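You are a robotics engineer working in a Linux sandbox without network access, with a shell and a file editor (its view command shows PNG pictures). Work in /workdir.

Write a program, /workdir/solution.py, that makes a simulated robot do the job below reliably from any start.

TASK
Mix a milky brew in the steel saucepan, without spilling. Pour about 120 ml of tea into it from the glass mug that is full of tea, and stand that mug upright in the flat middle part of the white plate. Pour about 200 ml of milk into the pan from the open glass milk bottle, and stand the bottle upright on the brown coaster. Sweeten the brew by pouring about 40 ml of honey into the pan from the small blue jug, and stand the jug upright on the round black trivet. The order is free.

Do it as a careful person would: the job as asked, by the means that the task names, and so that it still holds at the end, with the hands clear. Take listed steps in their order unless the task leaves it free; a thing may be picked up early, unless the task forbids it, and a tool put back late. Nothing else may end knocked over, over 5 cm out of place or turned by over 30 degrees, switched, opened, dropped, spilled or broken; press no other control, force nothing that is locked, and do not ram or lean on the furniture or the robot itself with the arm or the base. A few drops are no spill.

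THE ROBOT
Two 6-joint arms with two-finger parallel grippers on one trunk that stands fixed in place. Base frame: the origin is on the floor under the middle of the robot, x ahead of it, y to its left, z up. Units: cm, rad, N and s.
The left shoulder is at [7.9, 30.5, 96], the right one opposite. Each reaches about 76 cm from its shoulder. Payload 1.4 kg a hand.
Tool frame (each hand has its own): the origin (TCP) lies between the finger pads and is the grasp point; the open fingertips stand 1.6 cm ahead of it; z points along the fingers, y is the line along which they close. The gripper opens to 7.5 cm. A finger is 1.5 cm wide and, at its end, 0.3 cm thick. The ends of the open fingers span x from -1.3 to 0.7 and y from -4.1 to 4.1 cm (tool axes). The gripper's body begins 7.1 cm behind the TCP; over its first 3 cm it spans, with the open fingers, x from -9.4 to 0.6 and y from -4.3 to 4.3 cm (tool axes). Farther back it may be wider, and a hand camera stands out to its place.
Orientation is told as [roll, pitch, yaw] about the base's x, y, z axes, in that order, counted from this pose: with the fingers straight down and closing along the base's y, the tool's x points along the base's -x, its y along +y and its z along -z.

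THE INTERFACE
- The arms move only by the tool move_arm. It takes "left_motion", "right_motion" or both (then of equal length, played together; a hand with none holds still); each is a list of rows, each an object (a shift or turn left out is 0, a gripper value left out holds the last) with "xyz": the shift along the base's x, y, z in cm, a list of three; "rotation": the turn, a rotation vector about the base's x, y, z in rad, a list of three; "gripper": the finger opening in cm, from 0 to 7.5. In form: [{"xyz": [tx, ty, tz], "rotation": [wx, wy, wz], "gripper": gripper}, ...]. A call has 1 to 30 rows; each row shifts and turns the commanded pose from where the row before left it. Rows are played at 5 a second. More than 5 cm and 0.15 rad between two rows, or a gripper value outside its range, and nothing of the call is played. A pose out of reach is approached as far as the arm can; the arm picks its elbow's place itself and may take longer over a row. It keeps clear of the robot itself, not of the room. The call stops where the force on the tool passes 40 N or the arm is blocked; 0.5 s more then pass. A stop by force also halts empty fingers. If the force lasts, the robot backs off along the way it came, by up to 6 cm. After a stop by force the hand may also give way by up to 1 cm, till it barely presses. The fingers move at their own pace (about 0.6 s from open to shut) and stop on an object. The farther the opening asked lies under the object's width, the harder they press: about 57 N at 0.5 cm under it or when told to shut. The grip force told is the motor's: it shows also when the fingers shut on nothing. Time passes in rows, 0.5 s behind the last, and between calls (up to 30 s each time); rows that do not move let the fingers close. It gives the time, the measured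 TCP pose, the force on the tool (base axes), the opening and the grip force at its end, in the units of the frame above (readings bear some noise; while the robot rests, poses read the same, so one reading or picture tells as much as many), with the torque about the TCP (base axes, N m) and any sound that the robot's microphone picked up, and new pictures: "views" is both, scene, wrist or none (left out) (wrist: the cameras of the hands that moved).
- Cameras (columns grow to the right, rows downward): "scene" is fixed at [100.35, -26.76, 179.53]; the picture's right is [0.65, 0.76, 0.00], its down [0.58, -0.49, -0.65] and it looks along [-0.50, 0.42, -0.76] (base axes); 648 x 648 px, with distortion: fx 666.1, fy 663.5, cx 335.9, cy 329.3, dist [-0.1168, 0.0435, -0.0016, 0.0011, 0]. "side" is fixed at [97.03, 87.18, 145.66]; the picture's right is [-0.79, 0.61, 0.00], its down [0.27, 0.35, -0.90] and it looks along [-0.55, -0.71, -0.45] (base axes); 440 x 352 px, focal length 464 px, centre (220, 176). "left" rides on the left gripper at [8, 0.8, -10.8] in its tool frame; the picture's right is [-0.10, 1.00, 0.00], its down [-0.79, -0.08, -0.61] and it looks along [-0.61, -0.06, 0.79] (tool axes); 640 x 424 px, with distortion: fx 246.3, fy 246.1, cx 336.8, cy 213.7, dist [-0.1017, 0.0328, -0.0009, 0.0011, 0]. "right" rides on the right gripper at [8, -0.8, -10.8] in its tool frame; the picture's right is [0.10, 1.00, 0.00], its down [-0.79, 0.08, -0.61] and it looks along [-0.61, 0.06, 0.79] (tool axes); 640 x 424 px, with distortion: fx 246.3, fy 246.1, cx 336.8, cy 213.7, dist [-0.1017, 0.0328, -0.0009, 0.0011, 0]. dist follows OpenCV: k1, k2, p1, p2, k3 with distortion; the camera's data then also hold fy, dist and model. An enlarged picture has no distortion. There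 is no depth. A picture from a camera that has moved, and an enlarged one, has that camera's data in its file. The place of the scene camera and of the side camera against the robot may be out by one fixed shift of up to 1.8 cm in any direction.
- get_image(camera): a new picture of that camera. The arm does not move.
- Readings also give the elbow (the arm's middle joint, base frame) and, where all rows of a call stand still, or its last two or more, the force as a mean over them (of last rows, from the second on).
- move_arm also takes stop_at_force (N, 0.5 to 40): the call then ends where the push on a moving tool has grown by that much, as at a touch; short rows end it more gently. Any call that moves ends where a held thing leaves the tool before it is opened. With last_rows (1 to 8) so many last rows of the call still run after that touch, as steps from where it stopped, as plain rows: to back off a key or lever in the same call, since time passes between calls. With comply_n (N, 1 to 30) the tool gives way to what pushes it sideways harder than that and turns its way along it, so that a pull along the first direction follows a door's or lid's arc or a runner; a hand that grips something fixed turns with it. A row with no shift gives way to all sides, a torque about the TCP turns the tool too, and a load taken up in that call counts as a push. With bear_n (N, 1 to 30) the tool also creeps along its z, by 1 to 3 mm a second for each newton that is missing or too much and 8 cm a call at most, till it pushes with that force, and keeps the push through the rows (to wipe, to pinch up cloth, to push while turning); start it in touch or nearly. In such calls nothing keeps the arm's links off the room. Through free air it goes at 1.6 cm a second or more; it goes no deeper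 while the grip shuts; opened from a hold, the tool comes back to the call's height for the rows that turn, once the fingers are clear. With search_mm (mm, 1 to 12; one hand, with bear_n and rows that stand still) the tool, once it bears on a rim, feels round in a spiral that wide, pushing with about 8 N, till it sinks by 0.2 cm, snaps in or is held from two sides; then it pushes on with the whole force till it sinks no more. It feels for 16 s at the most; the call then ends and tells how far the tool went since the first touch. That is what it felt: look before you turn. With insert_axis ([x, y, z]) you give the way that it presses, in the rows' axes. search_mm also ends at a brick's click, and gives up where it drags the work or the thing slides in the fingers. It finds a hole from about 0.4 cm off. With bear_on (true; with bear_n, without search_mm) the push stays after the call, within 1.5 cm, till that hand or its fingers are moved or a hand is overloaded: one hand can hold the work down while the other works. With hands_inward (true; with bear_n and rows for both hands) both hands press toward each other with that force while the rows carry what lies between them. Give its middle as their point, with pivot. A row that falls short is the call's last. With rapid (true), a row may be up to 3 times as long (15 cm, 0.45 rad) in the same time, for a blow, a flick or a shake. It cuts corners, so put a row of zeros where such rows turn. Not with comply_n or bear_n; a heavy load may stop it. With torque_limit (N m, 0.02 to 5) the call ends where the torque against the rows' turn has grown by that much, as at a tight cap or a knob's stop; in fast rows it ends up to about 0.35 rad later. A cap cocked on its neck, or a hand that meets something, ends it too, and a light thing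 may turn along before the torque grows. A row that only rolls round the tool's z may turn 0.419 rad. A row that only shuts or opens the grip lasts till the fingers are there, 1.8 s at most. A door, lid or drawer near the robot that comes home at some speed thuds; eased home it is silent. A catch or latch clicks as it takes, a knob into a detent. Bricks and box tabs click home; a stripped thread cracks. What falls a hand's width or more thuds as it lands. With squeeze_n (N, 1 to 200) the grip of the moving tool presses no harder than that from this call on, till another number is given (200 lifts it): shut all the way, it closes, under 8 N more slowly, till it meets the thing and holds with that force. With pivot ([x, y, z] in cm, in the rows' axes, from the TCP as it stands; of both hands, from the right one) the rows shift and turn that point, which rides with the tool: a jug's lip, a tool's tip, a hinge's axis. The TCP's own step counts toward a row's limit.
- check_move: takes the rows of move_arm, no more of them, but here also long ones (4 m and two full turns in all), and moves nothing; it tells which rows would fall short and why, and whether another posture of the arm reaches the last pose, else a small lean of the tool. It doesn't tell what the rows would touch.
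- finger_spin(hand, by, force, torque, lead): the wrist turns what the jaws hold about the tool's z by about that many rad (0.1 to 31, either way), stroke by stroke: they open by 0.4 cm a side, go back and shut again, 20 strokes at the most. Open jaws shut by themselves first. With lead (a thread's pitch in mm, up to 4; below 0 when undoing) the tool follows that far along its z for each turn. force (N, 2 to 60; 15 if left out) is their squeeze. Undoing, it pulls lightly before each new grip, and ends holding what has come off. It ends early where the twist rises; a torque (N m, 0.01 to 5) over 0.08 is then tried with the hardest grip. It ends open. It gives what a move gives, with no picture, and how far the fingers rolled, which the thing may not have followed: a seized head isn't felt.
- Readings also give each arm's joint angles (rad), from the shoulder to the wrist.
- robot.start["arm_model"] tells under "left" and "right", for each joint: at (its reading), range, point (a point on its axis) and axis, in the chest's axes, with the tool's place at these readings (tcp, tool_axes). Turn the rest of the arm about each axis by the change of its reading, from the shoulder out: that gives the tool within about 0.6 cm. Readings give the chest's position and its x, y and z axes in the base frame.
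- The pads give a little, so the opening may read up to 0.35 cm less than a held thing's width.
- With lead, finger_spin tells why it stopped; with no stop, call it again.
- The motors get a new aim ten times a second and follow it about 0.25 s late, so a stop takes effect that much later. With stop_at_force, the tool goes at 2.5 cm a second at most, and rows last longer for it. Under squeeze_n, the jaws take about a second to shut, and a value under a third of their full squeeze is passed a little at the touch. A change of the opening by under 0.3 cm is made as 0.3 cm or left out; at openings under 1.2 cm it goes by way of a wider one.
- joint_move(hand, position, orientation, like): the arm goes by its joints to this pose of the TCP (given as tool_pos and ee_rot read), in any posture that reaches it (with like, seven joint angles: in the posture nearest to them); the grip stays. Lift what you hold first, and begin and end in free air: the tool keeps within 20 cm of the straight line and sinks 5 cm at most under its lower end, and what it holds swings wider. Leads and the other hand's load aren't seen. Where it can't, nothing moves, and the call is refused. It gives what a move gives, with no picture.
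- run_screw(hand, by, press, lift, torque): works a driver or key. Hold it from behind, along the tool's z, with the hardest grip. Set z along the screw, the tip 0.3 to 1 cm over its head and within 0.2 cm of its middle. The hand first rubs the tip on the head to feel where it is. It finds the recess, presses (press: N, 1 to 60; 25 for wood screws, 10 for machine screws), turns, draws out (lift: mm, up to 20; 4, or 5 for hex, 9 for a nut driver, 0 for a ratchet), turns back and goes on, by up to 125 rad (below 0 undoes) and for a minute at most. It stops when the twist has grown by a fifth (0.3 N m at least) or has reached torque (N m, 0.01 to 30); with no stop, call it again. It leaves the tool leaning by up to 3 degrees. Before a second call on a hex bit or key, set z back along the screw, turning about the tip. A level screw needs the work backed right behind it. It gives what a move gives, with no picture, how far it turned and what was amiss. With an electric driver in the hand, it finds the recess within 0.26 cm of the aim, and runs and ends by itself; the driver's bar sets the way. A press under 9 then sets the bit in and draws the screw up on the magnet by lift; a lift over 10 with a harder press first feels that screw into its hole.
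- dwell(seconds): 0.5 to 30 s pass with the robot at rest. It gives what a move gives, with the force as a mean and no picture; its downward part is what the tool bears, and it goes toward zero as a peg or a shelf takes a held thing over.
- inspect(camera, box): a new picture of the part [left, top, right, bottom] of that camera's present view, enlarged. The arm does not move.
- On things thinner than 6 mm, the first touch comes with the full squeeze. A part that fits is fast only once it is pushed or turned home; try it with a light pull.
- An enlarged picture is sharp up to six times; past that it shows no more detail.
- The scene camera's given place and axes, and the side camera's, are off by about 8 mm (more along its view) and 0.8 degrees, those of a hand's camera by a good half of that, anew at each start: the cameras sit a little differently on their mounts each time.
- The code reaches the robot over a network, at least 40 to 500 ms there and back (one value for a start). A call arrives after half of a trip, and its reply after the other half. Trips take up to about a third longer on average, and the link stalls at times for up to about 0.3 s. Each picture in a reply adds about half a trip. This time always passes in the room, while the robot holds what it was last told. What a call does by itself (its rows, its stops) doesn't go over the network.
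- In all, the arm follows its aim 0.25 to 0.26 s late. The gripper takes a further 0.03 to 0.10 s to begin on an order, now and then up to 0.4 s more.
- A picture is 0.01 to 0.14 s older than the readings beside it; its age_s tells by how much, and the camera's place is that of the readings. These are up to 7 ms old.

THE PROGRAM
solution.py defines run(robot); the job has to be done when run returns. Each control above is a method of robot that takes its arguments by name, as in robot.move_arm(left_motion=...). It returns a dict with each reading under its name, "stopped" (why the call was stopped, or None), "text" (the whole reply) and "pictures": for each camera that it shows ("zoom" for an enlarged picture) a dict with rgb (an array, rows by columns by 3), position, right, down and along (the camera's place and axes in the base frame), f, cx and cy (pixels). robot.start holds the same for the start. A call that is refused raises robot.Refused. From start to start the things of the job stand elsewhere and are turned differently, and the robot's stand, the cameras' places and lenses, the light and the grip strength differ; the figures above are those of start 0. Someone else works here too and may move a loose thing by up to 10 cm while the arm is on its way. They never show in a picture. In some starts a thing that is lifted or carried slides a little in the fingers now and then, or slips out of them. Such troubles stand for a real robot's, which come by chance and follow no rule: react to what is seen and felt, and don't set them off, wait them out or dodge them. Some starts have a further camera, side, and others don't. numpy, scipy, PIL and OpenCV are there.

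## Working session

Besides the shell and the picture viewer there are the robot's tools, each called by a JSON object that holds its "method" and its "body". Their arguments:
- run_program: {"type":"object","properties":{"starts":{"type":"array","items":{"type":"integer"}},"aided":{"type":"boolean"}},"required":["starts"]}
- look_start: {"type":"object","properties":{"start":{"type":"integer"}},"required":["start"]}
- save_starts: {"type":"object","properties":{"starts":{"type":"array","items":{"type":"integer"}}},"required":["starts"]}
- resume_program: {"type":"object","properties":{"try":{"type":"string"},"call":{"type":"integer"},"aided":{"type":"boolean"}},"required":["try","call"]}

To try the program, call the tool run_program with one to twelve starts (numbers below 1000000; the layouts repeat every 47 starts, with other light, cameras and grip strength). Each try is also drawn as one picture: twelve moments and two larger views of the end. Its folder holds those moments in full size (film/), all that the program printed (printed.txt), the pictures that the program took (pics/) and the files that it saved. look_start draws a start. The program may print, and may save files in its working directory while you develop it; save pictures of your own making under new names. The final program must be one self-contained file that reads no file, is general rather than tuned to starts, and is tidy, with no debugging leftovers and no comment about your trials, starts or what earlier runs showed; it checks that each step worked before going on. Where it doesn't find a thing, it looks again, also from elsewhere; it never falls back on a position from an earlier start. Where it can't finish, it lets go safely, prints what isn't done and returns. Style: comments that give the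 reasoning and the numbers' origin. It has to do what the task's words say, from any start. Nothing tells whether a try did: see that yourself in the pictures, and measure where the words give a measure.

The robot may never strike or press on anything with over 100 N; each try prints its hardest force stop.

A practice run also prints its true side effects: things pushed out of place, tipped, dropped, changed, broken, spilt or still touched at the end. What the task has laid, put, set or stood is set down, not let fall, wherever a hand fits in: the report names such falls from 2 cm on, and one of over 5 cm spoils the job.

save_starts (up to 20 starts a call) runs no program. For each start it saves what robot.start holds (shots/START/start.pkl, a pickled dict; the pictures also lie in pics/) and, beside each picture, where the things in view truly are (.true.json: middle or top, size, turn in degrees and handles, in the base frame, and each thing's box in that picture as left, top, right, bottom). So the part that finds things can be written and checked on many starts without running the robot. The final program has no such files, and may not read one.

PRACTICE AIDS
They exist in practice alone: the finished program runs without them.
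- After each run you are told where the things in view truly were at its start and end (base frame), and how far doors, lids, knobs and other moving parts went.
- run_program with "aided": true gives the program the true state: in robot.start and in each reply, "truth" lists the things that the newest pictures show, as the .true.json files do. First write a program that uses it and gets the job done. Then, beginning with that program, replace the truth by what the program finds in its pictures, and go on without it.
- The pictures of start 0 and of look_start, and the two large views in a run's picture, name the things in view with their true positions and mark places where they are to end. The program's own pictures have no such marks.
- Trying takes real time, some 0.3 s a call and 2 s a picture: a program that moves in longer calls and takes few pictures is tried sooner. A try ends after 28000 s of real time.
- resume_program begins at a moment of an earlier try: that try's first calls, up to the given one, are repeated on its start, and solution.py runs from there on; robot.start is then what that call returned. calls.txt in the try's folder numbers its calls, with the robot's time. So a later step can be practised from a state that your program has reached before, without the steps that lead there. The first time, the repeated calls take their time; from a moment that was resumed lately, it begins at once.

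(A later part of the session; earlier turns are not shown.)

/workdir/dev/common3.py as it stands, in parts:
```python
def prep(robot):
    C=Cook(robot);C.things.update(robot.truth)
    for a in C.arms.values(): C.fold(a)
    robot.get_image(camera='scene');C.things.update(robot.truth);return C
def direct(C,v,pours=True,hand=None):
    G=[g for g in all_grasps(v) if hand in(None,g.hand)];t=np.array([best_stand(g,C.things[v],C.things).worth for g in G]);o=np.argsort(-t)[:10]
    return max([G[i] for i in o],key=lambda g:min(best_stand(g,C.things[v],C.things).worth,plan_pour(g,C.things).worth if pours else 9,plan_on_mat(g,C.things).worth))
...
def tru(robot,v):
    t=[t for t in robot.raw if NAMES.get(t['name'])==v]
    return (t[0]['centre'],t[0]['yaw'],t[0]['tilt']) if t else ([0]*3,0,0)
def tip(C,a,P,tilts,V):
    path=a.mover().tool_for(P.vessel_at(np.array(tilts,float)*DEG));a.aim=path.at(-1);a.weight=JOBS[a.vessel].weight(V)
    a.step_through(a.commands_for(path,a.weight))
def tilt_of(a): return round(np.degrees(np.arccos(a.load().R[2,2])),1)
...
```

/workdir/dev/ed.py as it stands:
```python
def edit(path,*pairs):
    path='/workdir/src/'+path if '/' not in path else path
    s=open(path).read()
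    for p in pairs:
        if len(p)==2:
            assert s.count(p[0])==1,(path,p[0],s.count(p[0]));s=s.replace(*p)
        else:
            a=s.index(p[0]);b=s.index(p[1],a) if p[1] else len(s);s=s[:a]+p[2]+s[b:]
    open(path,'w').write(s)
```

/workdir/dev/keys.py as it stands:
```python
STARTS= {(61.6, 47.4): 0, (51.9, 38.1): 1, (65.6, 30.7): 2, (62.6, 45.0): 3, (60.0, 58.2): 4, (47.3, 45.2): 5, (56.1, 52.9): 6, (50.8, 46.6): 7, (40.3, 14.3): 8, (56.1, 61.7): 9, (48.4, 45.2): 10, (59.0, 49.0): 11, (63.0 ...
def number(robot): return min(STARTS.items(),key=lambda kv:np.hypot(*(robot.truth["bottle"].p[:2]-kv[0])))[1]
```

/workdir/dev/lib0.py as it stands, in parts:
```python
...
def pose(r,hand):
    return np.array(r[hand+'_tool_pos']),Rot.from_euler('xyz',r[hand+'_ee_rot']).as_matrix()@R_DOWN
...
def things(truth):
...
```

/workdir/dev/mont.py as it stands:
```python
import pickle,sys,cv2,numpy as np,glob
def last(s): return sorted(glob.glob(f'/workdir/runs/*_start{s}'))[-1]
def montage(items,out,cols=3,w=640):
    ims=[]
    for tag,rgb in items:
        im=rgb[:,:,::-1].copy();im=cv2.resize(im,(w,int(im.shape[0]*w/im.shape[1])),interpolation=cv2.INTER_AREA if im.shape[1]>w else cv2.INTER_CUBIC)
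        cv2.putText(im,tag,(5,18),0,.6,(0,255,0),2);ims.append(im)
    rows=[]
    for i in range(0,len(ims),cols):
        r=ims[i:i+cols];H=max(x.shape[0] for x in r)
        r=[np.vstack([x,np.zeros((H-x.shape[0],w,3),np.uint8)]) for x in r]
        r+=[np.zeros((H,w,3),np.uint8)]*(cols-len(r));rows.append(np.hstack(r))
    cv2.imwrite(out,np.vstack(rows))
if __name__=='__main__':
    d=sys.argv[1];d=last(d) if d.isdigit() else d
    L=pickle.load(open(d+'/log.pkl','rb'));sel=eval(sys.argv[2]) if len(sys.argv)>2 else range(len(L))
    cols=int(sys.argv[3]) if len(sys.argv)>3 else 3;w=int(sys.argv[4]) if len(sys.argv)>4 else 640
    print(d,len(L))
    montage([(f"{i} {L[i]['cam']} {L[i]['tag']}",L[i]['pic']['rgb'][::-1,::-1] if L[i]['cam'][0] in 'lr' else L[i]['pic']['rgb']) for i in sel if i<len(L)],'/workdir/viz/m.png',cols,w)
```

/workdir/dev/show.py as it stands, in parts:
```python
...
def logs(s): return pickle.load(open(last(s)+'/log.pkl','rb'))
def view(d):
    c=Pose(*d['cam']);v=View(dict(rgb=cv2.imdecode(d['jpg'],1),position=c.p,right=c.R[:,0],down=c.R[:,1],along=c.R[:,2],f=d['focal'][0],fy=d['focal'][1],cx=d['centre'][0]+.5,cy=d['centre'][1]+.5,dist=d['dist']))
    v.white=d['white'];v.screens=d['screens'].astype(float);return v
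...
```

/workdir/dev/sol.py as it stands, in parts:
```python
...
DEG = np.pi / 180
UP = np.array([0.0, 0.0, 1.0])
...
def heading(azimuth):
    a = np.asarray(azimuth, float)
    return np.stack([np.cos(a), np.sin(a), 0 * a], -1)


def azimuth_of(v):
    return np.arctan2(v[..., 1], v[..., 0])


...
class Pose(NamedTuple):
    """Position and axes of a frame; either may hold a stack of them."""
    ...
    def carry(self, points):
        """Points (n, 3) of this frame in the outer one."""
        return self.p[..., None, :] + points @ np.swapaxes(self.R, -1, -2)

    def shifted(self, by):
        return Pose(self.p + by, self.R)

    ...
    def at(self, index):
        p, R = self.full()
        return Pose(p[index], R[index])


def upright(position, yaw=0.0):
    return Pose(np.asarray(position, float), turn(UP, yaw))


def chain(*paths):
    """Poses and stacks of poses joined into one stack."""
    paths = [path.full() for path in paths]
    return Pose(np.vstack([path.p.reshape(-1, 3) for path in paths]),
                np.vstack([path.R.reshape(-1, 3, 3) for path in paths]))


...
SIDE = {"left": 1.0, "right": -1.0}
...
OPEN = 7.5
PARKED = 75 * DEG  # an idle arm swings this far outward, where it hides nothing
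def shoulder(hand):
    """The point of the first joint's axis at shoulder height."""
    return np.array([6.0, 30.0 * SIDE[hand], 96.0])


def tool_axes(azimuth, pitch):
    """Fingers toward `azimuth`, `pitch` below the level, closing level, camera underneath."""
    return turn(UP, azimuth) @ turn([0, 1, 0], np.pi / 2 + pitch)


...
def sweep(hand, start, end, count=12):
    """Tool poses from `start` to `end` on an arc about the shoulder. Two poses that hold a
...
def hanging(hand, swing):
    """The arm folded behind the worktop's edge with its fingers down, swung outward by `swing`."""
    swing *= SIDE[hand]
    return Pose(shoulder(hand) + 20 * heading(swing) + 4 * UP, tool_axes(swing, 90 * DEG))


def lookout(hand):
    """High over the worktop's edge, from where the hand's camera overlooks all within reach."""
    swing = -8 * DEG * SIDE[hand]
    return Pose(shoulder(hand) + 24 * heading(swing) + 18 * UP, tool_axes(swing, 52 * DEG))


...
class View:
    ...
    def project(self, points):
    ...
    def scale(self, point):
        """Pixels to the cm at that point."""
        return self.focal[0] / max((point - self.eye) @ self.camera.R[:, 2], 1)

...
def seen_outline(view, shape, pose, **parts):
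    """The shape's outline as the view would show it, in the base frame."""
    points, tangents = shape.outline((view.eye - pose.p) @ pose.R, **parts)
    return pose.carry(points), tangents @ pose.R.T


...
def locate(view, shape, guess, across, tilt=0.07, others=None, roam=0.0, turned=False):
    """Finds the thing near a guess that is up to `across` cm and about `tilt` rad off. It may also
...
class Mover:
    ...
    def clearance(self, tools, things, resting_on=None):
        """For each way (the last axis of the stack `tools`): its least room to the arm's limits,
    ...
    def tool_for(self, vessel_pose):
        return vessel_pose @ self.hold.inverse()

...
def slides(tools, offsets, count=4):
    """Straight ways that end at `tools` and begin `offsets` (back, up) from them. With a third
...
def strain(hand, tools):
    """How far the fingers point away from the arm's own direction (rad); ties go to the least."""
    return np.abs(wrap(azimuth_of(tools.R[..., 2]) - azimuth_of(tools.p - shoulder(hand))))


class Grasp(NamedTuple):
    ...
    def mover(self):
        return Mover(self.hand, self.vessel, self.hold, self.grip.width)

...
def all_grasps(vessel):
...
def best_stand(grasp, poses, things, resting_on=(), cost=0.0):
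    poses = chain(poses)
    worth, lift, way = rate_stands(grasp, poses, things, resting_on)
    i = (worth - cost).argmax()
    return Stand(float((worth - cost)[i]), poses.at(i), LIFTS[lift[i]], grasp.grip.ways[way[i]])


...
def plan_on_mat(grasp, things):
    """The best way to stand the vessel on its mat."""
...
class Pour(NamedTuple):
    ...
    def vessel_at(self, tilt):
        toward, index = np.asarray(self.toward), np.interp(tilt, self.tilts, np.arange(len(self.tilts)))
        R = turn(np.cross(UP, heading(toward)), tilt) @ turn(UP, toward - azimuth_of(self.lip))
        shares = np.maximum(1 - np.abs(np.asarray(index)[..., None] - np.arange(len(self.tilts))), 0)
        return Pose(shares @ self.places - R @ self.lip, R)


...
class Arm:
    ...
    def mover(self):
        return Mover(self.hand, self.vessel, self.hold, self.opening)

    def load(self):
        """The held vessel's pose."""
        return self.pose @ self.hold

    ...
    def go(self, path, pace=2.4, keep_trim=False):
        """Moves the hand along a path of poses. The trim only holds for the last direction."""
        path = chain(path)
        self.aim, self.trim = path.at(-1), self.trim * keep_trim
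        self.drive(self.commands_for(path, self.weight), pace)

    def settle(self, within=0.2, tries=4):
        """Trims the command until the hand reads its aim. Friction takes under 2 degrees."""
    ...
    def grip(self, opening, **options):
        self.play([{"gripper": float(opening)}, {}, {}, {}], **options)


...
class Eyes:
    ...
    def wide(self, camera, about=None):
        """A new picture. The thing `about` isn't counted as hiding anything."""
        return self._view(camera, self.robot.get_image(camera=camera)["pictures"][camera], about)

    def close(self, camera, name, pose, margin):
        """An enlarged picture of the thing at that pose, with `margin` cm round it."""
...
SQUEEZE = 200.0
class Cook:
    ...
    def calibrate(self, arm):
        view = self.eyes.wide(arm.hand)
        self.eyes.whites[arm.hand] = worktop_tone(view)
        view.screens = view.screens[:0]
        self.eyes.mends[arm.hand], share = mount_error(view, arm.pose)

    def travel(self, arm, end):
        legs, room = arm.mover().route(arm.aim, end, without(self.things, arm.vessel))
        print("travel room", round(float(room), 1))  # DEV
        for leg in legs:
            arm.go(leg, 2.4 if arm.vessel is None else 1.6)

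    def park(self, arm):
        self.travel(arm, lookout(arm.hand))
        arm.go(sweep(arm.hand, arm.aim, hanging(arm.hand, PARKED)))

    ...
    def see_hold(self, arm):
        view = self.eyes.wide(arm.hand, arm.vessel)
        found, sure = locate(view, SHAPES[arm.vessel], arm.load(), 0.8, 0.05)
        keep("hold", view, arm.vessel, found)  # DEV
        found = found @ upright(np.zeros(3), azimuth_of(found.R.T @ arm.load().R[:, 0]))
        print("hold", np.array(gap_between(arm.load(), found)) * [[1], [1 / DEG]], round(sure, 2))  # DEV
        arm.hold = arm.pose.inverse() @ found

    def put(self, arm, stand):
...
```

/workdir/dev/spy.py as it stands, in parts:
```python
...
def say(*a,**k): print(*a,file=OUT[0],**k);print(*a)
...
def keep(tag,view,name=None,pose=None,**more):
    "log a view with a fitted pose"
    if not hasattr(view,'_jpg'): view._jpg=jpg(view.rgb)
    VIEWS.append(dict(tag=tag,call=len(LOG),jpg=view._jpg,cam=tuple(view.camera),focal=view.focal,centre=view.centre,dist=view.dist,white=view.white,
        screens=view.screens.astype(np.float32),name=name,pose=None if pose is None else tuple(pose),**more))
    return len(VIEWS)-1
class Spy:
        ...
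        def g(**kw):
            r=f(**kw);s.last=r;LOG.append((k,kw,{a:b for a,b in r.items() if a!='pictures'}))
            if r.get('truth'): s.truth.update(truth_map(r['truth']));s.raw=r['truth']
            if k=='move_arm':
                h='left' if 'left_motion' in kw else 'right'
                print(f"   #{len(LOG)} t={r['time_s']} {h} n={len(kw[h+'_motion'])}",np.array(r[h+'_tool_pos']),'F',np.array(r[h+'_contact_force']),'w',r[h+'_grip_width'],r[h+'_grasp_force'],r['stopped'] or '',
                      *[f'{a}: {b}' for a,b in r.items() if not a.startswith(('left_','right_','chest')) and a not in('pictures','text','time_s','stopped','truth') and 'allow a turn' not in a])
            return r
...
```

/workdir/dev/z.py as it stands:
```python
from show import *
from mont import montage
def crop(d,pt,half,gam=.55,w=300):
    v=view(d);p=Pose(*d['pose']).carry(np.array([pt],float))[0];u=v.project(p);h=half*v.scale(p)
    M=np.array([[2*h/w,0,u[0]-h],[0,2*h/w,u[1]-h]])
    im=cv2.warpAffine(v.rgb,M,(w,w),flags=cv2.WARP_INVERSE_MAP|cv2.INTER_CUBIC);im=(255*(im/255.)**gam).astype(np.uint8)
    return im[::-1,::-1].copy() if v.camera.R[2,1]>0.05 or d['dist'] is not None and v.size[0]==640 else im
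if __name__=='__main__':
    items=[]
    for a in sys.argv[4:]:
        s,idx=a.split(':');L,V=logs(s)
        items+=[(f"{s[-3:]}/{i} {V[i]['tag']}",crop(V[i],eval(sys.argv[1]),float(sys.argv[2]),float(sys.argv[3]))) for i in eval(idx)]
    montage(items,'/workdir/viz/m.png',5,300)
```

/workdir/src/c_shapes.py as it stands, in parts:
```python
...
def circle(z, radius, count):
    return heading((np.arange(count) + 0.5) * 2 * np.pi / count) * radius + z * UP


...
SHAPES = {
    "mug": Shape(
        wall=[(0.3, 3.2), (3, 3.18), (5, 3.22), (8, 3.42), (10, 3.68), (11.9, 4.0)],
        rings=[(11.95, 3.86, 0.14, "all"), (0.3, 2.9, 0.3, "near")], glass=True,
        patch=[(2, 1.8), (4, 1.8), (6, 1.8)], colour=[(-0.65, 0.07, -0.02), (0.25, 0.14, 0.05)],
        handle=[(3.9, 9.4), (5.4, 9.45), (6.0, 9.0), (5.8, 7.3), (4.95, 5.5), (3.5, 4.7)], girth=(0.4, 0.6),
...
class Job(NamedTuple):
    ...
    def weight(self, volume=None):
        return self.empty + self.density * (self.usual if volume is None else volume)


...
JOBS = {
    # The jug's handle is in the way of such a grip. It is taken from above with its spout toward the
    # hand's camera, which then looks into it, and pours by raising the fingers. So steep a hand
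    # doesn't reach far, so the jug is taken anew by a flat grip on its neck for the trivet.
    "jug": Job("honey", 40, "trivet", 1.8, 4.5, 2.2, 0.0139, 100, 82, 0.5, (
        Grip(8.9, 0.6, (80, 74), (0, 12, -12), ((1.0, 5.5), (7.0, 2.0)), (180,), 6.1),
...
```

View /workdir/viz/m.png

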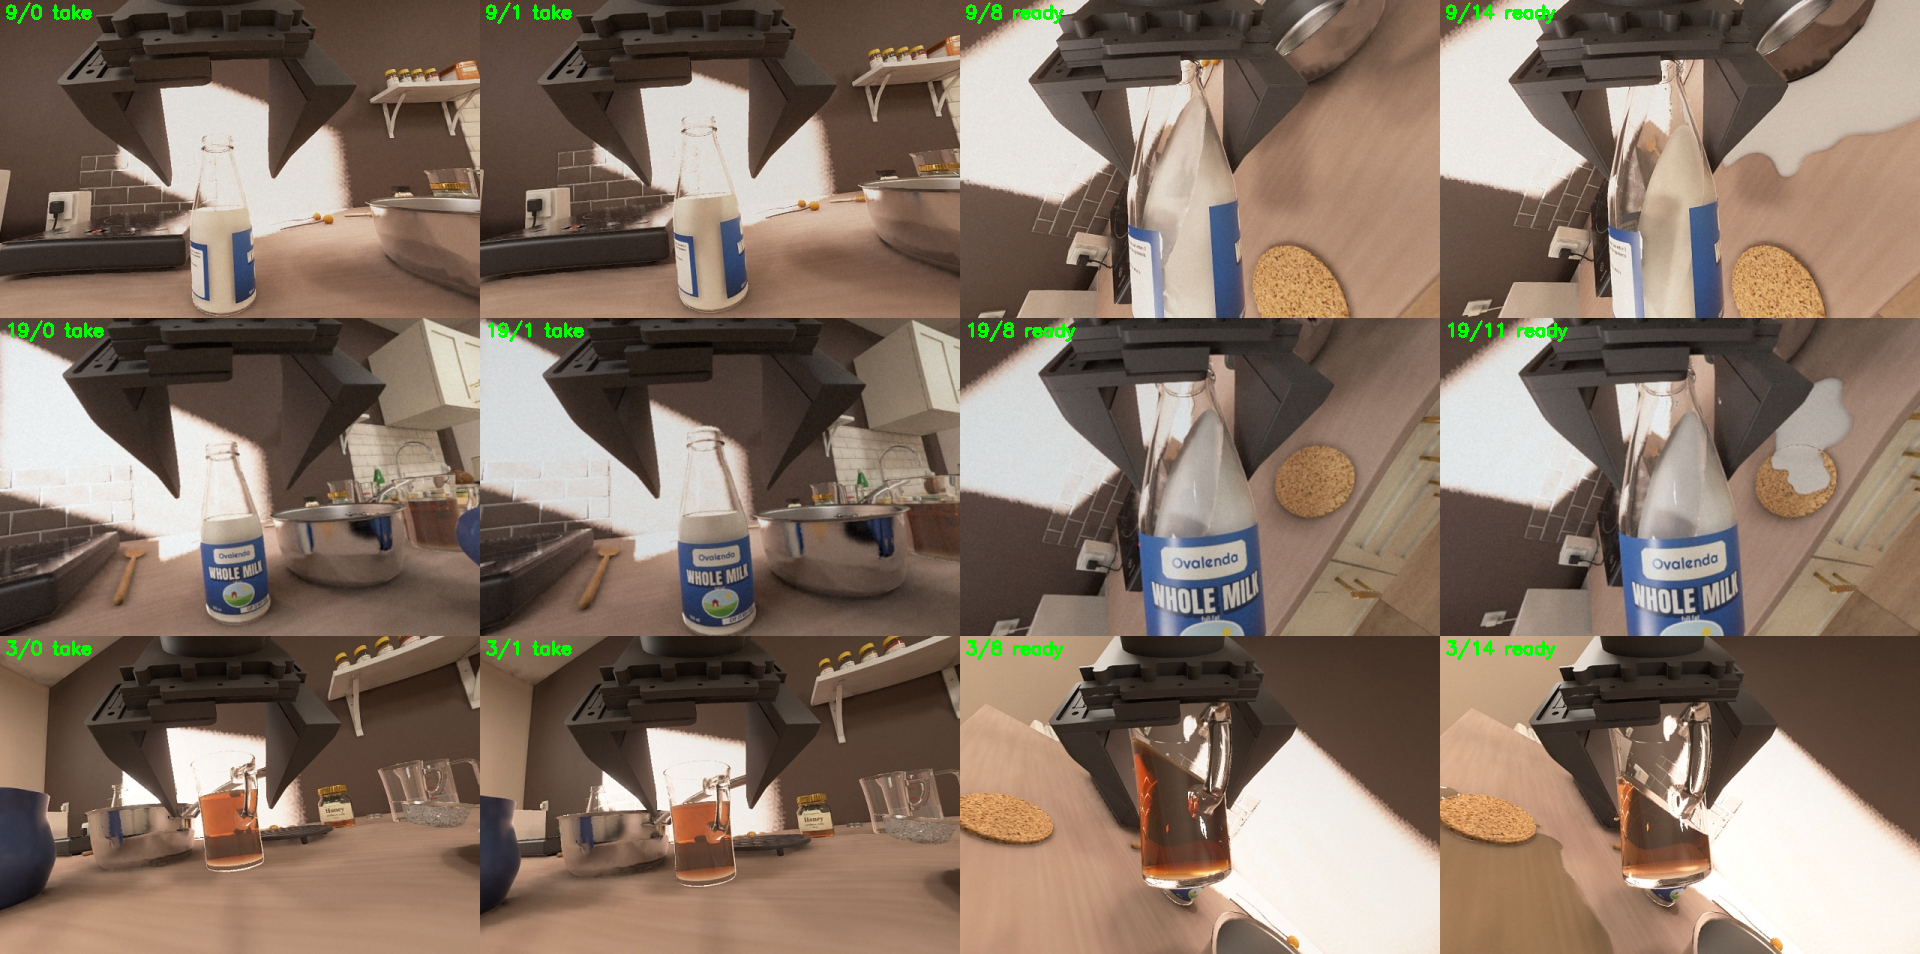

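```bash
cd /workdir/dev; export OMP_NUM_THREADS=1 OPENBLAS_NUM_THREADS=1; cat > q.py <<'E'
from show import *
for s in [9,19,3,6]:
    L,V=logs(s)
    print(s,[(d['tag'],d['tilt'],d['true']) for d in V if 'true' in d])
    for i,(k,kw,r) in enumerate(L):
        h='left' if 'left_motion' in kw else 'right'
        if k=='move_arm' and len(kw[h+'_motion'])==22: print('  ',i,r['time_s'],[ (a,b) for a,b in r.items() if not a.startswith(('left','right','chest','text','truth','time'))])
L,V=logs(9);print(L[40][2]['text'][:1500])
print([t for t in L[-1][2].get('truth',[]) ][:2])
E
python3 q.py; ls /workdir/runs/022_start9; cat /workdir/runs/022_start9/out.txt | grep -v '#' | head -40
```

```text
9 [('gauge', np.float64(2.7), 3), ('ready', np.float64(72.1), 70), ('gauge', np.float64(1.0), 2), ('ready', np.float64(72.4), 70), ('gauge', np.float64(1.7), 2), ('ready', np.float64(72.2), 70), ('gauge', np.float64(0.9), 2)]
   7 28.1 [('stopped', None)]
   36 81.7 [('stopped', None)]
   46 103.4 [('stopped', None)]
   56 124.9 [('stopped', None)]
   74 166.4 [('stopped', None)]
19 [('gauge', np.float64(0.5), 3), ('ready', np.float64(71.1), 69), ('gauge', np.float64(1.7), 5), ('ready', np.float64(72.2), 70), ('gauge', np.float64(0.5), 4)]
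   32 61.8 [('stopped', None)]
   41 78.5 [('stopped', None)]
3 [('gauge', np.float64(0.9), 3), ('ready', np.float64(41.3), 42), ('gauge', np.float64(0.8), 3), ('ready', np.float64(42.1), 43), ('gauge', np.float64(0.9), 3), ('ready', np.float64(41.4), 42), ('gauge', np.float64(1.5), 4)]
   37 70.8 [('stopped', None)]
   46 86.5 [('stopped', None)]
   54 100.8 [('stopped', None)]
6 [('gauge', np.float64(0.5), 10), ('ready', np.float64(41.9), 34), ('gauge', np.float64(3.5), 8), ('ready', np.float64(42.0), 37), ('gauge', np.float64(0.1), 6)]
   44 80.2 [('stopped', None)]
   54 97.1 [('stopped', None)]
time_s: 90.6
left_tool_pos: [47.77, 49.18, 115.34]
left_ee_rot: [-0.028, -1.018, -0.004]
left_contact_force: [3.8, 2.6, -3.5]
left_mean force: [4.5, 2.86, -2.84]
left_torque: [0.11, 0.06, 0.04]
left_grip_width: 6.65
left_grasp_force: 54.1
left_joint angles: [-0.581, 0.187, 0.0, 1.203, 0.831, 1.056, -0.339]
left_elbow: [11.8, 33.81, 121.9]
right_tool_pos: [11.16, -49.45, 100.14]
right_ee_rot: [-0.002, -0.002, -1.306]
right_contact_force: [-0.5, 1.3, -0.3]
right_mean force: [0.09, 0.9, -0.44]
right_torque: [-0.01, 0.0, -0.01]
right_grip_width: 7.5
right_grasp_force: 0.0
right_joint angles: [-1.309, -0.101, 0.0, 1.836, 1.405, 1.573, -0.003]
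right_elbow: [5.8, -29.41, 122.31]
chest position: [0.03, 0.02, 96.02]
chest axes: [[1.0, 0.0, -0.0001], [0.0, 1.0, -0.0001], [0.0001, 0.0001, 1.0]]
[{'name': 'glass mug', 'centre': [51.1, 10.9, 96.1], 'size': [10.4, 8.0, 12.1], 'yaw': -135.0, 'tilt': 0, 'foot_top_z': [90.0, 102.1]}, {'name': 'steel saucepan', 'centre': [57.0, 21.0, 96.2], 'size': [37.2, 18.8, 12.4], 'yaw': -90.0, 'tilt': 0, 'foot_top_z': [90.0, 102.4], 'handles': [[57.0, 10.0, 100.8]]}]
calls.txt
film
film.png
log.pkl
out.txt
pics
printed.txt
solution.py
travel room 3.0
seen [ 0.12  0.35 -0.77] [ 2.74 -2.04] 0.71
seen [ 0.2   0.05 -0.63] [ 2.91 -2.09] 0.63
seen [ 0.17 -0.08 -1.52] [ 2.94 -1.63] 0.64
seen [ 0.19 -0.22 -1.24] [ 2.56 -1.53] 0.68
hold [[ 0.02  0.05  0.04]
 [-0.06 -0.31 -0.01]] 0.81
borne 6.967593638385357
borne 6.470810462120404
hold [[-0.46  0.22 -0.62]
 [ 0.91  0.93  0.02]] 0.86
travel room 1.9
hold [[ 0.21 -0.01 -0.45]
 [-0.04 -2.53 -0.02]] 0.8
ready 72.1 70 6.65
t 81.7
hold [[ 0.15 -0.01 -0.01]
 [-0.08 -0.73 -0.  ]] 0.77
ready 72.4 70 6.67
t 103.4
hold [[ 0.23  0.04 -0.6 ]
 [ 0.19 -1.71 -0.01]] 0.58
ready 72.2 70 6.65
t 124.9
hold [[ 0.01 -0.01  0.63]
 [-0.09  0.57  0.  ]] 0.54
travel room 3.0
down [ 55.1  61.6 101.4] [ 55.26  61.68 101.06] 5.8059438218327495
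down [55.1 61.6 99.8] [ 55.75  61.96 100.31] 4.208761540654219
down [55.1 61.6 98.2] [ 56.29  62.06 100.21] 2.2752131374256463
travel room 3.0
```

```bash
cd /workdir/dev; export OMP_NUM_THREADS=1 OPENBLAS_NUM_THREADS=1; cat > q.py <<'E'
from show import *
from mont import montage
import z as Z
items=[]
for s,idx in [(3,[0,3,7,16]),(6,[0,3,7,13])]:
    L,V=logs(s)
    for i in idx:
        v=view(V[i]);p=Pose(*V[i]['pose']);c=p.carry(np.array([[0,0,5.]]))[0];u=v.project(c);h=7.5*v.scale(c);w=480
        M=np.array([[2*h/w,0,u[0]-h],[0,2*h/w,u[1]-h]])
        im=cv2.warpAffine(v.rgb,M,(w,w),flags=cv2.WARP_INVERSE_MAP|cv2.INTER_CUBIC)
        P,_=seen_outline(v,SHAPES['mug'],p,handle=False)
        for q in (v.project(P)-u+h)*w/(2*h): cv2.circle(im,(int(q[0]*16),int(q[1]*16)),20,(0,255,0),-1,cv2.LINE_AA,4)
        items.append((f'{s}/{i}',im[::-1,::-1].copy()))
montage(items,'/workdir/viz/m.png',4,480)
E
python3 q.py
```

```text
(no output)
```

View /workdir/viz/m.png

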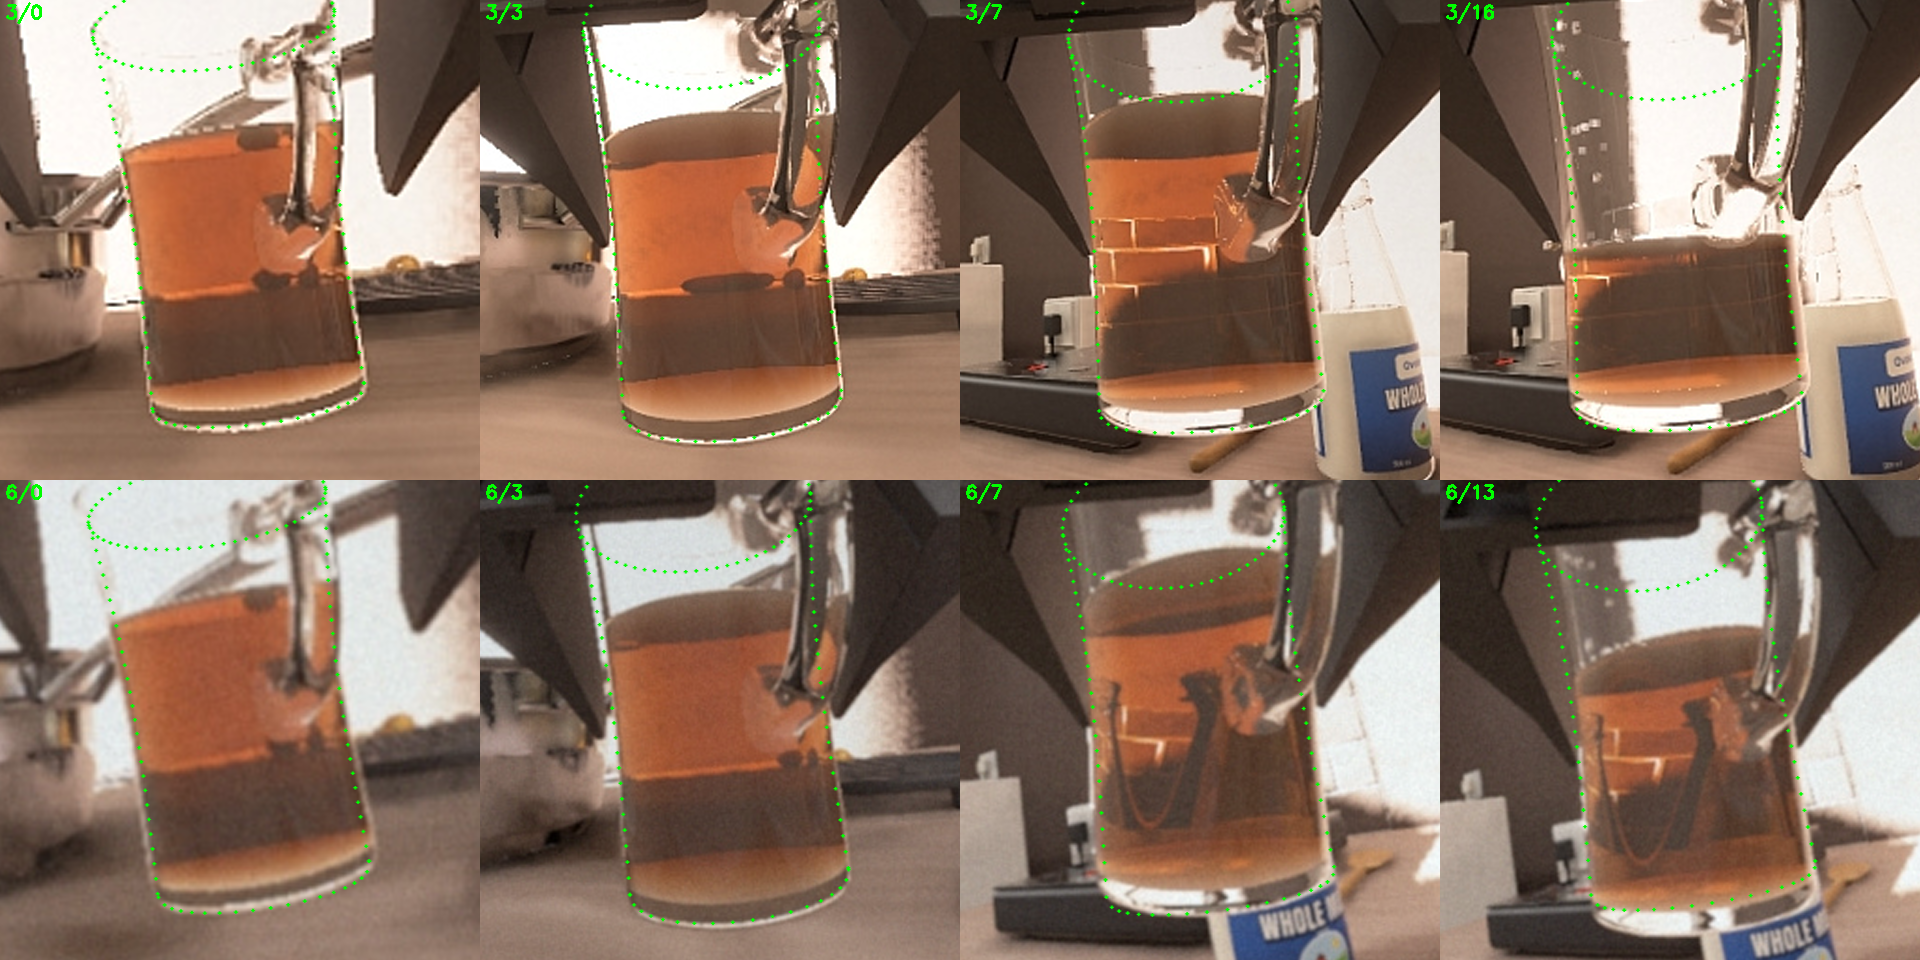

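```bash
cd /workdir/dev; export OMP_NUM_THREADS=1 OPENBLAS_NUM_THREADS=1; for s in 3 6; do grep -E "^seen|^hold|^ \[" /workdir/runs/022_start$s/out.txt | head -8; grep -E " w (6|7\.[0-3])" /workdir/runs/022_start$s/out.txt | sed -n '1p;5p;20p'; done; ls /workdir/runs | tr '\n' ' '; ls /workdir/dev; python3 - <<'E'
from show import *
import glob
for r in sorted(glob.glob('/workdir/runs/*/log.pkl')):
    try:
        L,V=pickle.load(open(r,'rb'))
        import collections
        print(r.split('/')[3],dict(collections.Counter(d['name'] for d in V)),end=' | ')
    except Exception as e: pass
E
```

```text
seen [-0.55 -1.68  1.83] [-0.61  2.32] 0.55
seen [-0.26 -1.49  1.76] [-0.66  2.58] 0.62
seen [-0.5  -1.4   1.72] [-0.37  2.32] 0.65
seen [-0.43 -1.2   1.54] [-1.06  2.44] 0.6
hold [[-0.2  -0.11  0.08]
 [-2.31  3.41 -0.15]] 0.72
hold [[-0.03 -0.   -0.07]
 [ 0.33  0.93 -0.08]] 0.72
   #23 t=41.3 left n=4 [46.    5.57 97.34] F [-0.7  1.2 -0.5] w 7.1 55.7 
   #29 t=53.3 left n=17 [ 48.15  24.   108.69] F [ 3.2 -3.9 -0.1] w 7.1 56.2 
   #56 t=103.5 left n=10 [ 41.53  43.37 106.23] F [ 0.4  0.8 -1.1] w 7.08 55.1 
seen [ 0.51 -0.85 -0.04] [1.56 4.61] 0.49
seen [-0.12 -1.08  0.44] [0.76 5.86] 0.59
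seen [-0.12 -1.05  0.71] [0.37 5.57] 0.61
seen [ 0.04 -1.06  0.66] [-0.13  7.04] 0.55
hold [[-0.11  0.07  0.  ]
 [-1.69  4.31 -0.5 ]] 0.69
hold [[-0.18 -0.13  0.38]
 [-3.62  2.65 -0.04]] 0.62
   #30 t=51.2 left n=4 [51.53  6.24 96.56] F [ 4.4 -4.  -0.4] w 7.07 57.9 
   #36 t=63.0 left n=18 [ 51.77  26.58 107.81] F [ 4.5 -2.1 -1.8] w 7.07 58.0 
   #62 t=106.0 left n=5 [ 42.33  46.88 105.7 ] F [-6.3 -1.  -9.6] w 6.78 56.7 
004_start0 004_start4 005_start0 005_start35 006_start35 007_start19 008_start25 008_start4 008_start5 008_start7 009_start0 009_start19 009_start29 009_start37 009_start4 009_start5 010_start0 010_start19 010_start29 010_start4 010_start5 011_start0 012_start0 012_start7 013_start7 014_start7 015_start7 016_start7 017_start7 018_start7 019_start0 019_start11 020_start0 020_start11 021_start13 021_start26 021_start34 022_start13 022_start19 022_start26 022_start3 022_start34 022_start6 022_start9 build.sh
common.py
common3.py
ed.py
key.py
keys.py
lib0.py
mk.sh
mont.py
o1.txt
o2.txt
p1.py
p2.py
p3.py
p4.py
p5.py
p6.py
p7.py
p8.py
p9.py
q.py
rect.py
show.py
sol.py
sol_old.py
spy.py
t1.py
t10.py
t11.py
t12.py
t13.py
t14.py
t15.py
t16.py
t2.py
t3.py
t4.py
t5.py
t6.py
t7.py
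t8.py
t9.py
truthmap.py
vis0.py
z.py
009_start0 {None: 1, 'mug': 1, 'bottle': 1, 'jug': 1, 'pan': 1, 'plate': 1, 'coaster': 1} | 009_start19 {None: 1, 'mug': 1, 'bottle': 1, 'jug': 1, 'pan': 1, 'plate': 1, 'coaster': 1} | 009_start29 {None: 1, 'mug': 1, 'bottle': 1, 'jug': 1, 'pan': 1, 'plate': 1, 'coaster': 1} | 009_start37 {None: 1, 'mug': 1, 'bottle': 1, 'jug': 1, 'pan': 1, 'plate': 1, 'coaster': 1} | 009_start4 {None: 1, 'mug': 1, 'bottle': 1, 'jug': 1, 'pan': 1, 'plate': 1, 'coaster': 1} | 009_start5 {None: 1, 'mug': 1, 'bottle': 1, 'jug': 1, 'pan': 1, 'plate': 1, 'coaster': 1} | 010_start0 {None: 3, 'mug': 3, 'bottle': 1, 'jug': 1, 'pan': 1, 'plate': 1, 'coaster': 1, 'trivet': 1} | 010_start19 {None: 3, 'mug': 3, 'bottle': 1, 'jug': 1, 'pan': 1, 'plate': 1, 'coaster': 1, 'trivet': 1} | 010_start29 {None: 3, 'mug': 3, 'bottle': 1, 'jug': 1, 'pan': 1, 'plate': 1, 'coaster': 1, 'trivet': 1} | 010_start4 {None: 3, 'mug': 3, 'bottle': 1, 'jug': 1, 'pan': 1, 'plate': 1, 'coaster': 1, 'trivet': 1} | 010_start5 {None: 3, 'mug': 3, 'bottle': 1, 'jug': 1, 'pan': 1, 'plate': 1, 'coaster': 1, 'trivet': 1} | 011_start0 {'bottle': 25, 'mug': 27} | 012_start0 {'bottle': 6} | 012_start7 {'bottle': 6} | 013_start7 {} | 014_start7 {} | 015_start7 {} | 016_start7 {} | 017_start7 {} | 018_start7 {} | 019_start0 {'jug': 10} | 019_start11 {'jug': 10} | 020_start0 {'jug': 6} | 020_start11 {'jug': 34} | 021_start13 {'jug': 29} | 021_start26 {'jug': 29} | 021_start34 {'jug': 29} | 022_start13 {'jug': 26} | 022_start19 {'bottle': 15} | 022_start26 {'jug': 26} | 022_start3 {'mug': 18} | 022_start34 {'jug': 26} | 022_start6 {'mug': 15} | 022_start9 {'bottle': 18} | 
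```

```bash
cd /workdir/dev; export OMP_NUM_THREADS=1 OPENBLAS_NUM_THREADS=1; python3 - <<'E'
from show import *
L,V=logs('011_start0');print([(i,d['tag'],d['name'],int(d['focal'][0])) for i,d in enumerate(V)])
L,V=logs('010_start19');print([(i,d['tag'],d['name'],int(d['focal'][0])) for i,d in enumerate(V)])
E
ls /workdir/runs/008_start4/pics | head -30; ls /workdir/runs/007_start19/pics | wc -l
```

```text
[(0, 'take', 'bottle', 246), (1, 'take', 'bottle', 246), (2, 'take', 'bottle', 246), (3, 'take', 'bottle', 246), (4, 'hold', 'bottle', 246), (5, 'hold', 'bottle', 246), (6, 'before', 'bottle', 246), (7, 'before', 'bottle', 2767), (8, 'tilt66', 'bottle', 246), (9, 'tilt66', 'bottle', 2779), (10, 'tilt69', 'bottle', 246), (11, 'tilt69', 'bottle', 2745), (12, 'tilt72', 'bottle', 246), (13, 'tilt72', 'bottle', 2707), (14, 'tilt75', 'bottle', 246), (15, 'tilt75', 'bottle', 2673), (16, 'tilt78', 'bottle', 246), (17, 'tilt78', 'bottle', 2639), (18, 'tilt81', 'bottle', 246), (19, 'tilt81', 'bottle', 2607), (20, 'tilt84', 'bottle', 246), (21, 'tilt84', 'bottle', 2559), (22, 'after', 'bottle', 246), (23, 'after', 'bottle', 2681), (24, 'hold', 'bottle', 246), (25, 'take', 'mug', 246), (26, 'take', 'mug', 246), (27, 'take', 'mug', 246), (28, 'take', 'mug', 246), (29, 'hold', 'mug', 246), (30, 'hold', 'mug', 246), (31, 'before', 'mug', 246), (32, 'before', 'mug', 3027), (33, 'tilt38', 'mug', 246), (34, 'tilt38', 'mug', 3387), (35, 'tilt42', 'mug', 246), (36, 'tilt42', 'mug', 3442), (37, 'tilt46', 'mug', 246), (38, 'tilt46', 'mug', 3387), (39, 'tilt50', 'mug', 246), (40, 'tilt50', 'mug', 3362), (41, 'tilt54', 'mug', 246), (42, 'tilt54', 'mug', 3311), (43, 'tilt58', 'mug', 246), (44, 'tilt58', 'mug', 3258), (45, 'tilt62', 'mug', 246), (46, 'tilt62', 'mug', 3232), (47, 'tilt66', 'mug',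 246), (48, 'tilt66', 'mug', 3194), (49, 'after', 'mug', 246), (50, 'after', 'mug', 3036), (51, 'hold', 'mug', 246)]
[(0, 'survey', None, 630), (1, 'true', 'mug', 3735), (2, 'true', 'bottle', 3620), (3, 'true', 'jug', 3753), (4, 'true', 'pan', 1897), (5, 'true', 'plate', 3013), (6, 'true', 'coaster', 3640), (7, 'true', 'trivet', 3132), (8, 'lookout left', None, 246), (9, 'mug left', 'mug', 779), (10, 'lookout right', None, 246), (11, 'mug right', 'mug', 857)]
000_left.json
000_left.png
000_right.json
000_right.png
000_scene.json
000_scene.png
000_side.json
000_side.png
009_scene.json
009_scene.png
010_side.json
010_side.png
011_zoom.json
011_zoom.png
012_zoom.json
012_zoom.png
013_zoom.json
013_zoom.png
014_zoom.json
014_zoom.png
015_zoom.json
015_zoom.png
016_zoom.json
016_zoom.png
017_zoom.json
017_zoom.png
018_zoom.json
018_zoom.png
019_zoom.json
019_zoom.png
20
```

```bash
cd /workdir/dev; export OMP_NUM_THREADS=1 OPENBLAS_NUM_THREADS=1; python3 show.py 34 "?"; python3 z.py "(0,0,8)" 5 0.5 "34:[0,1,2,7,25]" "26:[0,1,2,7,25]" "13:[0,1,2,7,25]"
```

```text
[(0, 'take', 'jug'), (1, 'take', 'jug'), (2, 'take', 'jug'), (3, 'take', 'jug'), (4, 'hold', 'jug'), (5, 'hold', 'jug'), (6, 'hold', 'jug'), (7, 'gauge', 'jug'), (8, 'ready', 'jug'), (9, 't58.5', 'jug'), (10, 't60.0', 'jug'), (11, 't61.5', 'jug'), (12, 't63.0', 'jug'), (13, 't64.5', 'jug'), (14, 't66.0', 'jug'), (15, 't67.5', 'jug'), (16, 't69.0', 'jug'), (17, 'h0', 'jug'), (18, 'h1', 'jug'), (19, 'h2', 'jug'), (20, 'h3', 'jug'), (21, 'h4', 'jug'), (22, 'h5', 'jug'), (23, 'hold', 'jug'), (24, 'gauge', 'jug'), (25, 'after', 'jug')]
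```

View /workdir/viz/m.png

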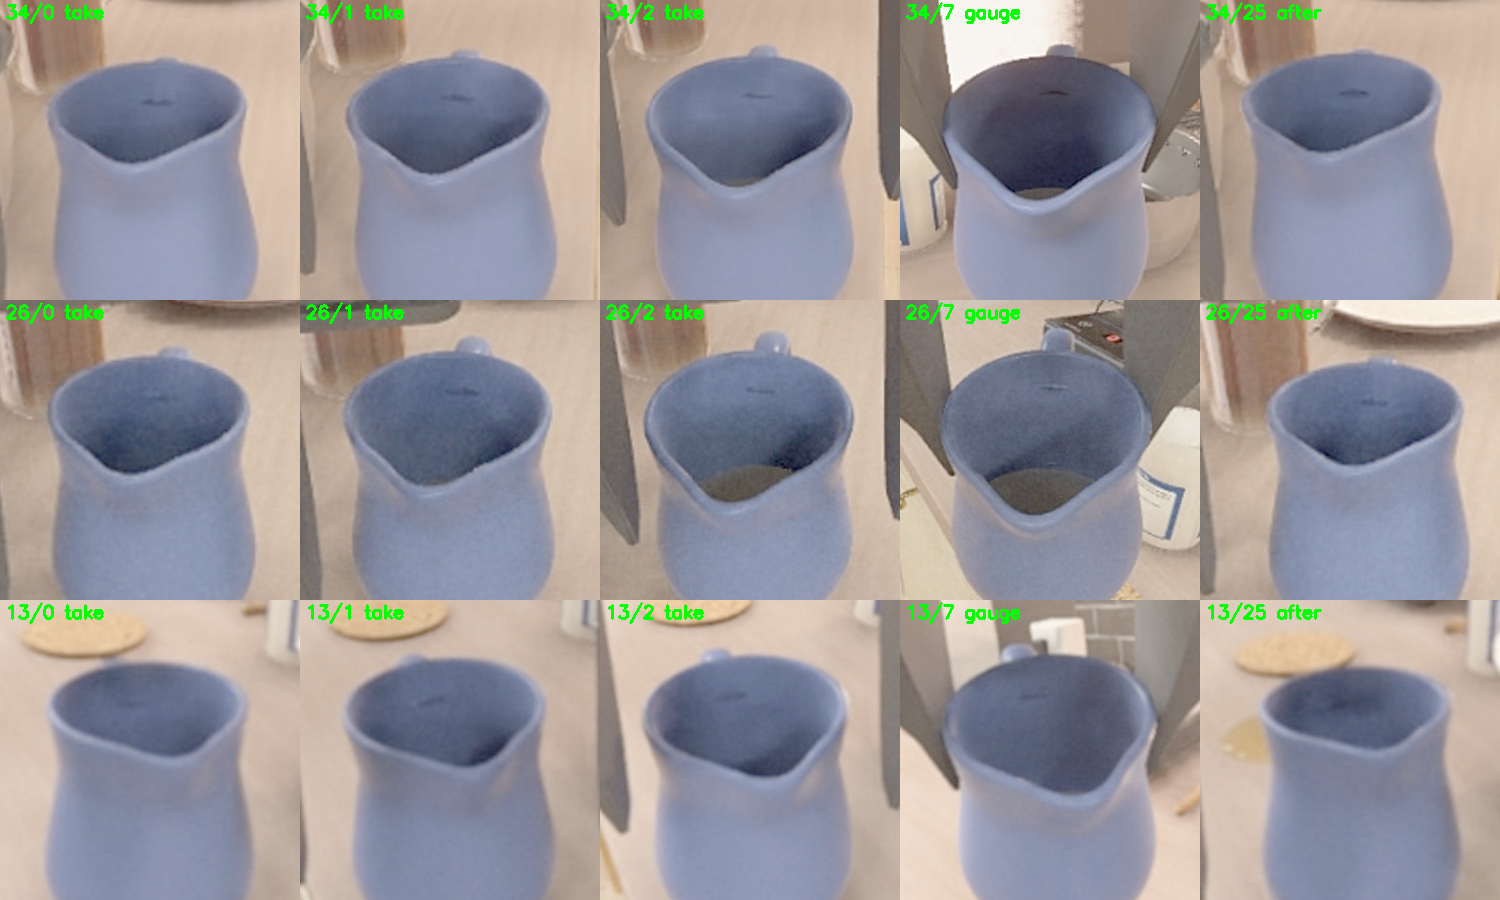

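```bash
cd /workdir/dev; export OMP_NUM_THREADS=1 OPENBLAS_NUM_THREADS=1; python3 - <<'E'
from ed import edit
edit('c_shapes.py',
 ("wall=[(0.3, 3.2), (3, 3.18), (5, 3.22), (8, 3.42), (10, 3.68), (11.9, 4.0)]","wall=[(0.3, 3.35), (3, 3.37), (5, 3.43), (8, 3.6), (10, 3.78), (11.9, 4.0)]"),
 ('(0.3, 2.9, 0.3, "near")], glass=True','(0.3, 3.05, 0.3, "near"), (0.85, 3.15, 0.0, "near")], glass=True'),
 ("0.0139, 100, 82,","0.0139, 112, 92,"))
E
cat > p10.py <<'E'
# layout: (jug top, on pan?, mug tops, bottle tops)
PLAN={1:(84,0,[58,66,71],[83,88,93]),2:(88,1,[60,70],[84,92]),8:(92,0,[62,70],[83,93]),10:(86,1,[58,66,71],[83,88,93]),
      15:(90,0,[60,68],[84,91]),16:(82,1,[62,70],[83,93]),20:(88,0,[64,72],[85,92]),21:(92,1,[60,68],[84,91]),
      22:(86,0,[60,66],[82,90]),23:(90,1,[64,72],[85,92]),24:(84,0,[70],[92]),27:(94,1,[70],[92])}
def peek(C,a,name):
    T=C.things;top=T[name].p+10*UP;best=(-9,None)
    for az,pitch,dist in itertools.product(np.arange(-60,61,15),(80,70,60),(19,16)):
        az=azimuth_of(top-shoulder(a.hand))+az*DEG;R=tool_axes(az,pitch*DEG)
        tool=Pose(top+dist*(UP*np.sin(60*DEG)-heading(az)*np.cos(60*DEG))-R@np.array([8,.8*SIDE[a.hand],-10.8]),R)
        w=min(float(a.mover().clearance(chain(tool),T)),2.5)-.2*strain(a.hand,tool)
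        if w>best[0]: best=w,tool
    C.travel(a,best[1]);v=C.eyes.wide(a.hand,name);p,s=locate(v,SHAPES[name],T[name],2.5)
    keep('peek',C.eyes.close(a.hand,name,p,.5),name,p);print('peek',best[0],s)
def zoomtake(C,grasp):
    arm,name,shape=C.arms[grasp.hand],grasp.vessel,SHAPES[grasp.vessel]
    stand=best_stand(grasp,C.things[name],C.things,[JOBS[name].mat]);seen,mover=stand.pose,grasp.mover()
    offset=slides(mover.tool_for(seen),stand.way).at(0).p-mover.tool_for(seen).p
    C.travel(arm,mover.tool_for(seen).shifted(offset));arm.settle(0.4)
    for across,share in [(2.5,0.8),(0.8,0.4),(0.5,0.0),(0.4,0.0)]:
        view=C.eyes.close(arm.hand,name,seen,across);found,sure=locate(view,shape,seen,across,0.07 if across>1 else 0.02)
        keep("take",view,name,found,tool=tuple(arm.pose),truth=tuple(C.things[name]));seen=found@upright(np.zeros(3),azimuth_of(found.R.T@stand.pose.R[:,0]))
        print("seen",seen.p-stand.pose.p,seen.R[:2,2]/DEG,round(sure,2))
        arm.go(mover.tool_for(seen).shifted(share*offset),1.0,keep_trim=True);arm.settle()
    arm.grip(0,squeeze_n=SQUEEZE);arm.vessel,arm.hold=name,grasp.hold
    if name=='jug': C.see_hold(arm)
    else: keep('shut',C.eyes.wide(arm.hand,name),name,arm.load())
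    arm.weight,arm.centre=JOBS[name].weight(),arm.hold.carry(shape.centre[None])[0]
    arm.go(arm.aim,0.8);arm.go(slides(arm.aim,stand.lift).at(slice(None,None,-1)),0.8);del C.things[name]
def one(C,robot,v,tops,on):
    T=C.things;home=T[v]
    if v=='jug': g=max([g for g in all_grasps(v) if g.grip.pours],key=lambda g:best_stand(g,T[v],T).worth)
    else: g=direct(C,v)
    a=C.arms[g.hand];a.go(sweep(a.hand,a.aim,lookout(a.hand)));C.calibrate(a)
    if v=='jug': peek(C,a,v)
    zoomtake(C,g);P=(plan_pour if on else off_pan)(g._replace(hold=a.hold),T);t0=P.tilts[0]/DEG;V=JOBS[v].usual
    C.travel(a,a.mover().tool_for(P.vessel_at(P.tilts[0])));a.settle(.3)
    def look(tag,**k): keep(tag,C.eyes.wide(a.hand,v),v,a.load(),t=a.time,true=tru(robot,v)[2],tilt=tilt_of(a),w=a.opening,**k)
    def gauge(): robot.dwell(seconds=1.0);look('gauge')
    ready={'jug':57,'mug':42,'bottle':72}[v];say(v,g.hand[0],round(P.worth,1),end=' ')
    for top in tops:
        gauge();a.go(a.mover().tool_for(P.vessel_at(np.linspace(t0,ready,9)*DEG)),1.8);a.settle(.3);look('ready',top=top)
        if v=='jug':
            for th in np.arange(59,75.1,2):
                tip(C,a,P,[th]*3,V);look(f't{th}')
            tip(C,a,P,np.linspace(75,top,6)[1:],V-20)
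            for k in range(3): robot.dwell(seconds=1.5);look(f'h{k}')
            say('top',tilt_of(a),tru(robot,v)[2],end=' ')
            tip(C,a,P,np.r_[top-np.arange(1,6)*4],V-40);robot.dwell(seconds=1.5);look('back');V-=40;last=top-20
        else:
            rate={'mug':1.5,'bottle':.8}[v];n=10
            up=np.r_[np.linspace(ready,top-n*rate,4)[1:],top-rate*np.arange(n)[::-1],[top]*2];V-=JOBS[v].millilitres/len(tops)
            tip(C,a,P,up,V);VIEWS[-1].update(read_top=tilt_of(a),t_top=a.time)
            tip(C,a,P,top-np.array([4,11,18,25,30,33]),V);VIEWS[-1].update(t_back=a.time);last=top-33
        a.weight=JOBS[v].weight(V);a.go(a.mover().tool_for(P.vessel_at(np.linspace(last,t0,6)*DEG)),1.8);a.settle(.3)
    gauge();gh=g._replace(hold=a.hold);C.put(a,best_stand(gh,home,T) if v=='jug' else plan_on_mat(gh,T));keep('after',C.eyes.close(a.hand,v,T[v],1),v,T[v])
    if v=='jug': peek(C,a,v)
    C.park(a)
def main(robot):
    top,on,m,b=PLAN[number(robot)];C=prep(robot)
    for v,tops,o in [('jug',[top],0),('mug',m,on),('bottle',b,on)]:
        try: one(C,robot,v,tops,o)
        except Trouble as e:
            say(v,e)
            for a in C.arms.values():
                if a.vessel or np.linalg.norm(a.aim.p-hanging(a.hand,PARKED).p)>3:
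                    a.vessel=None;a.weight=0;a.grip(OPEN);a.go(slides(a.aim,(7,3)).at(0));C.park(a)
            robot.get_image(camera='scene');C.things.update(robot.truth)
E
./build.sh spy.py common3.py keys.py p10.py
```

```text
(no output)
```

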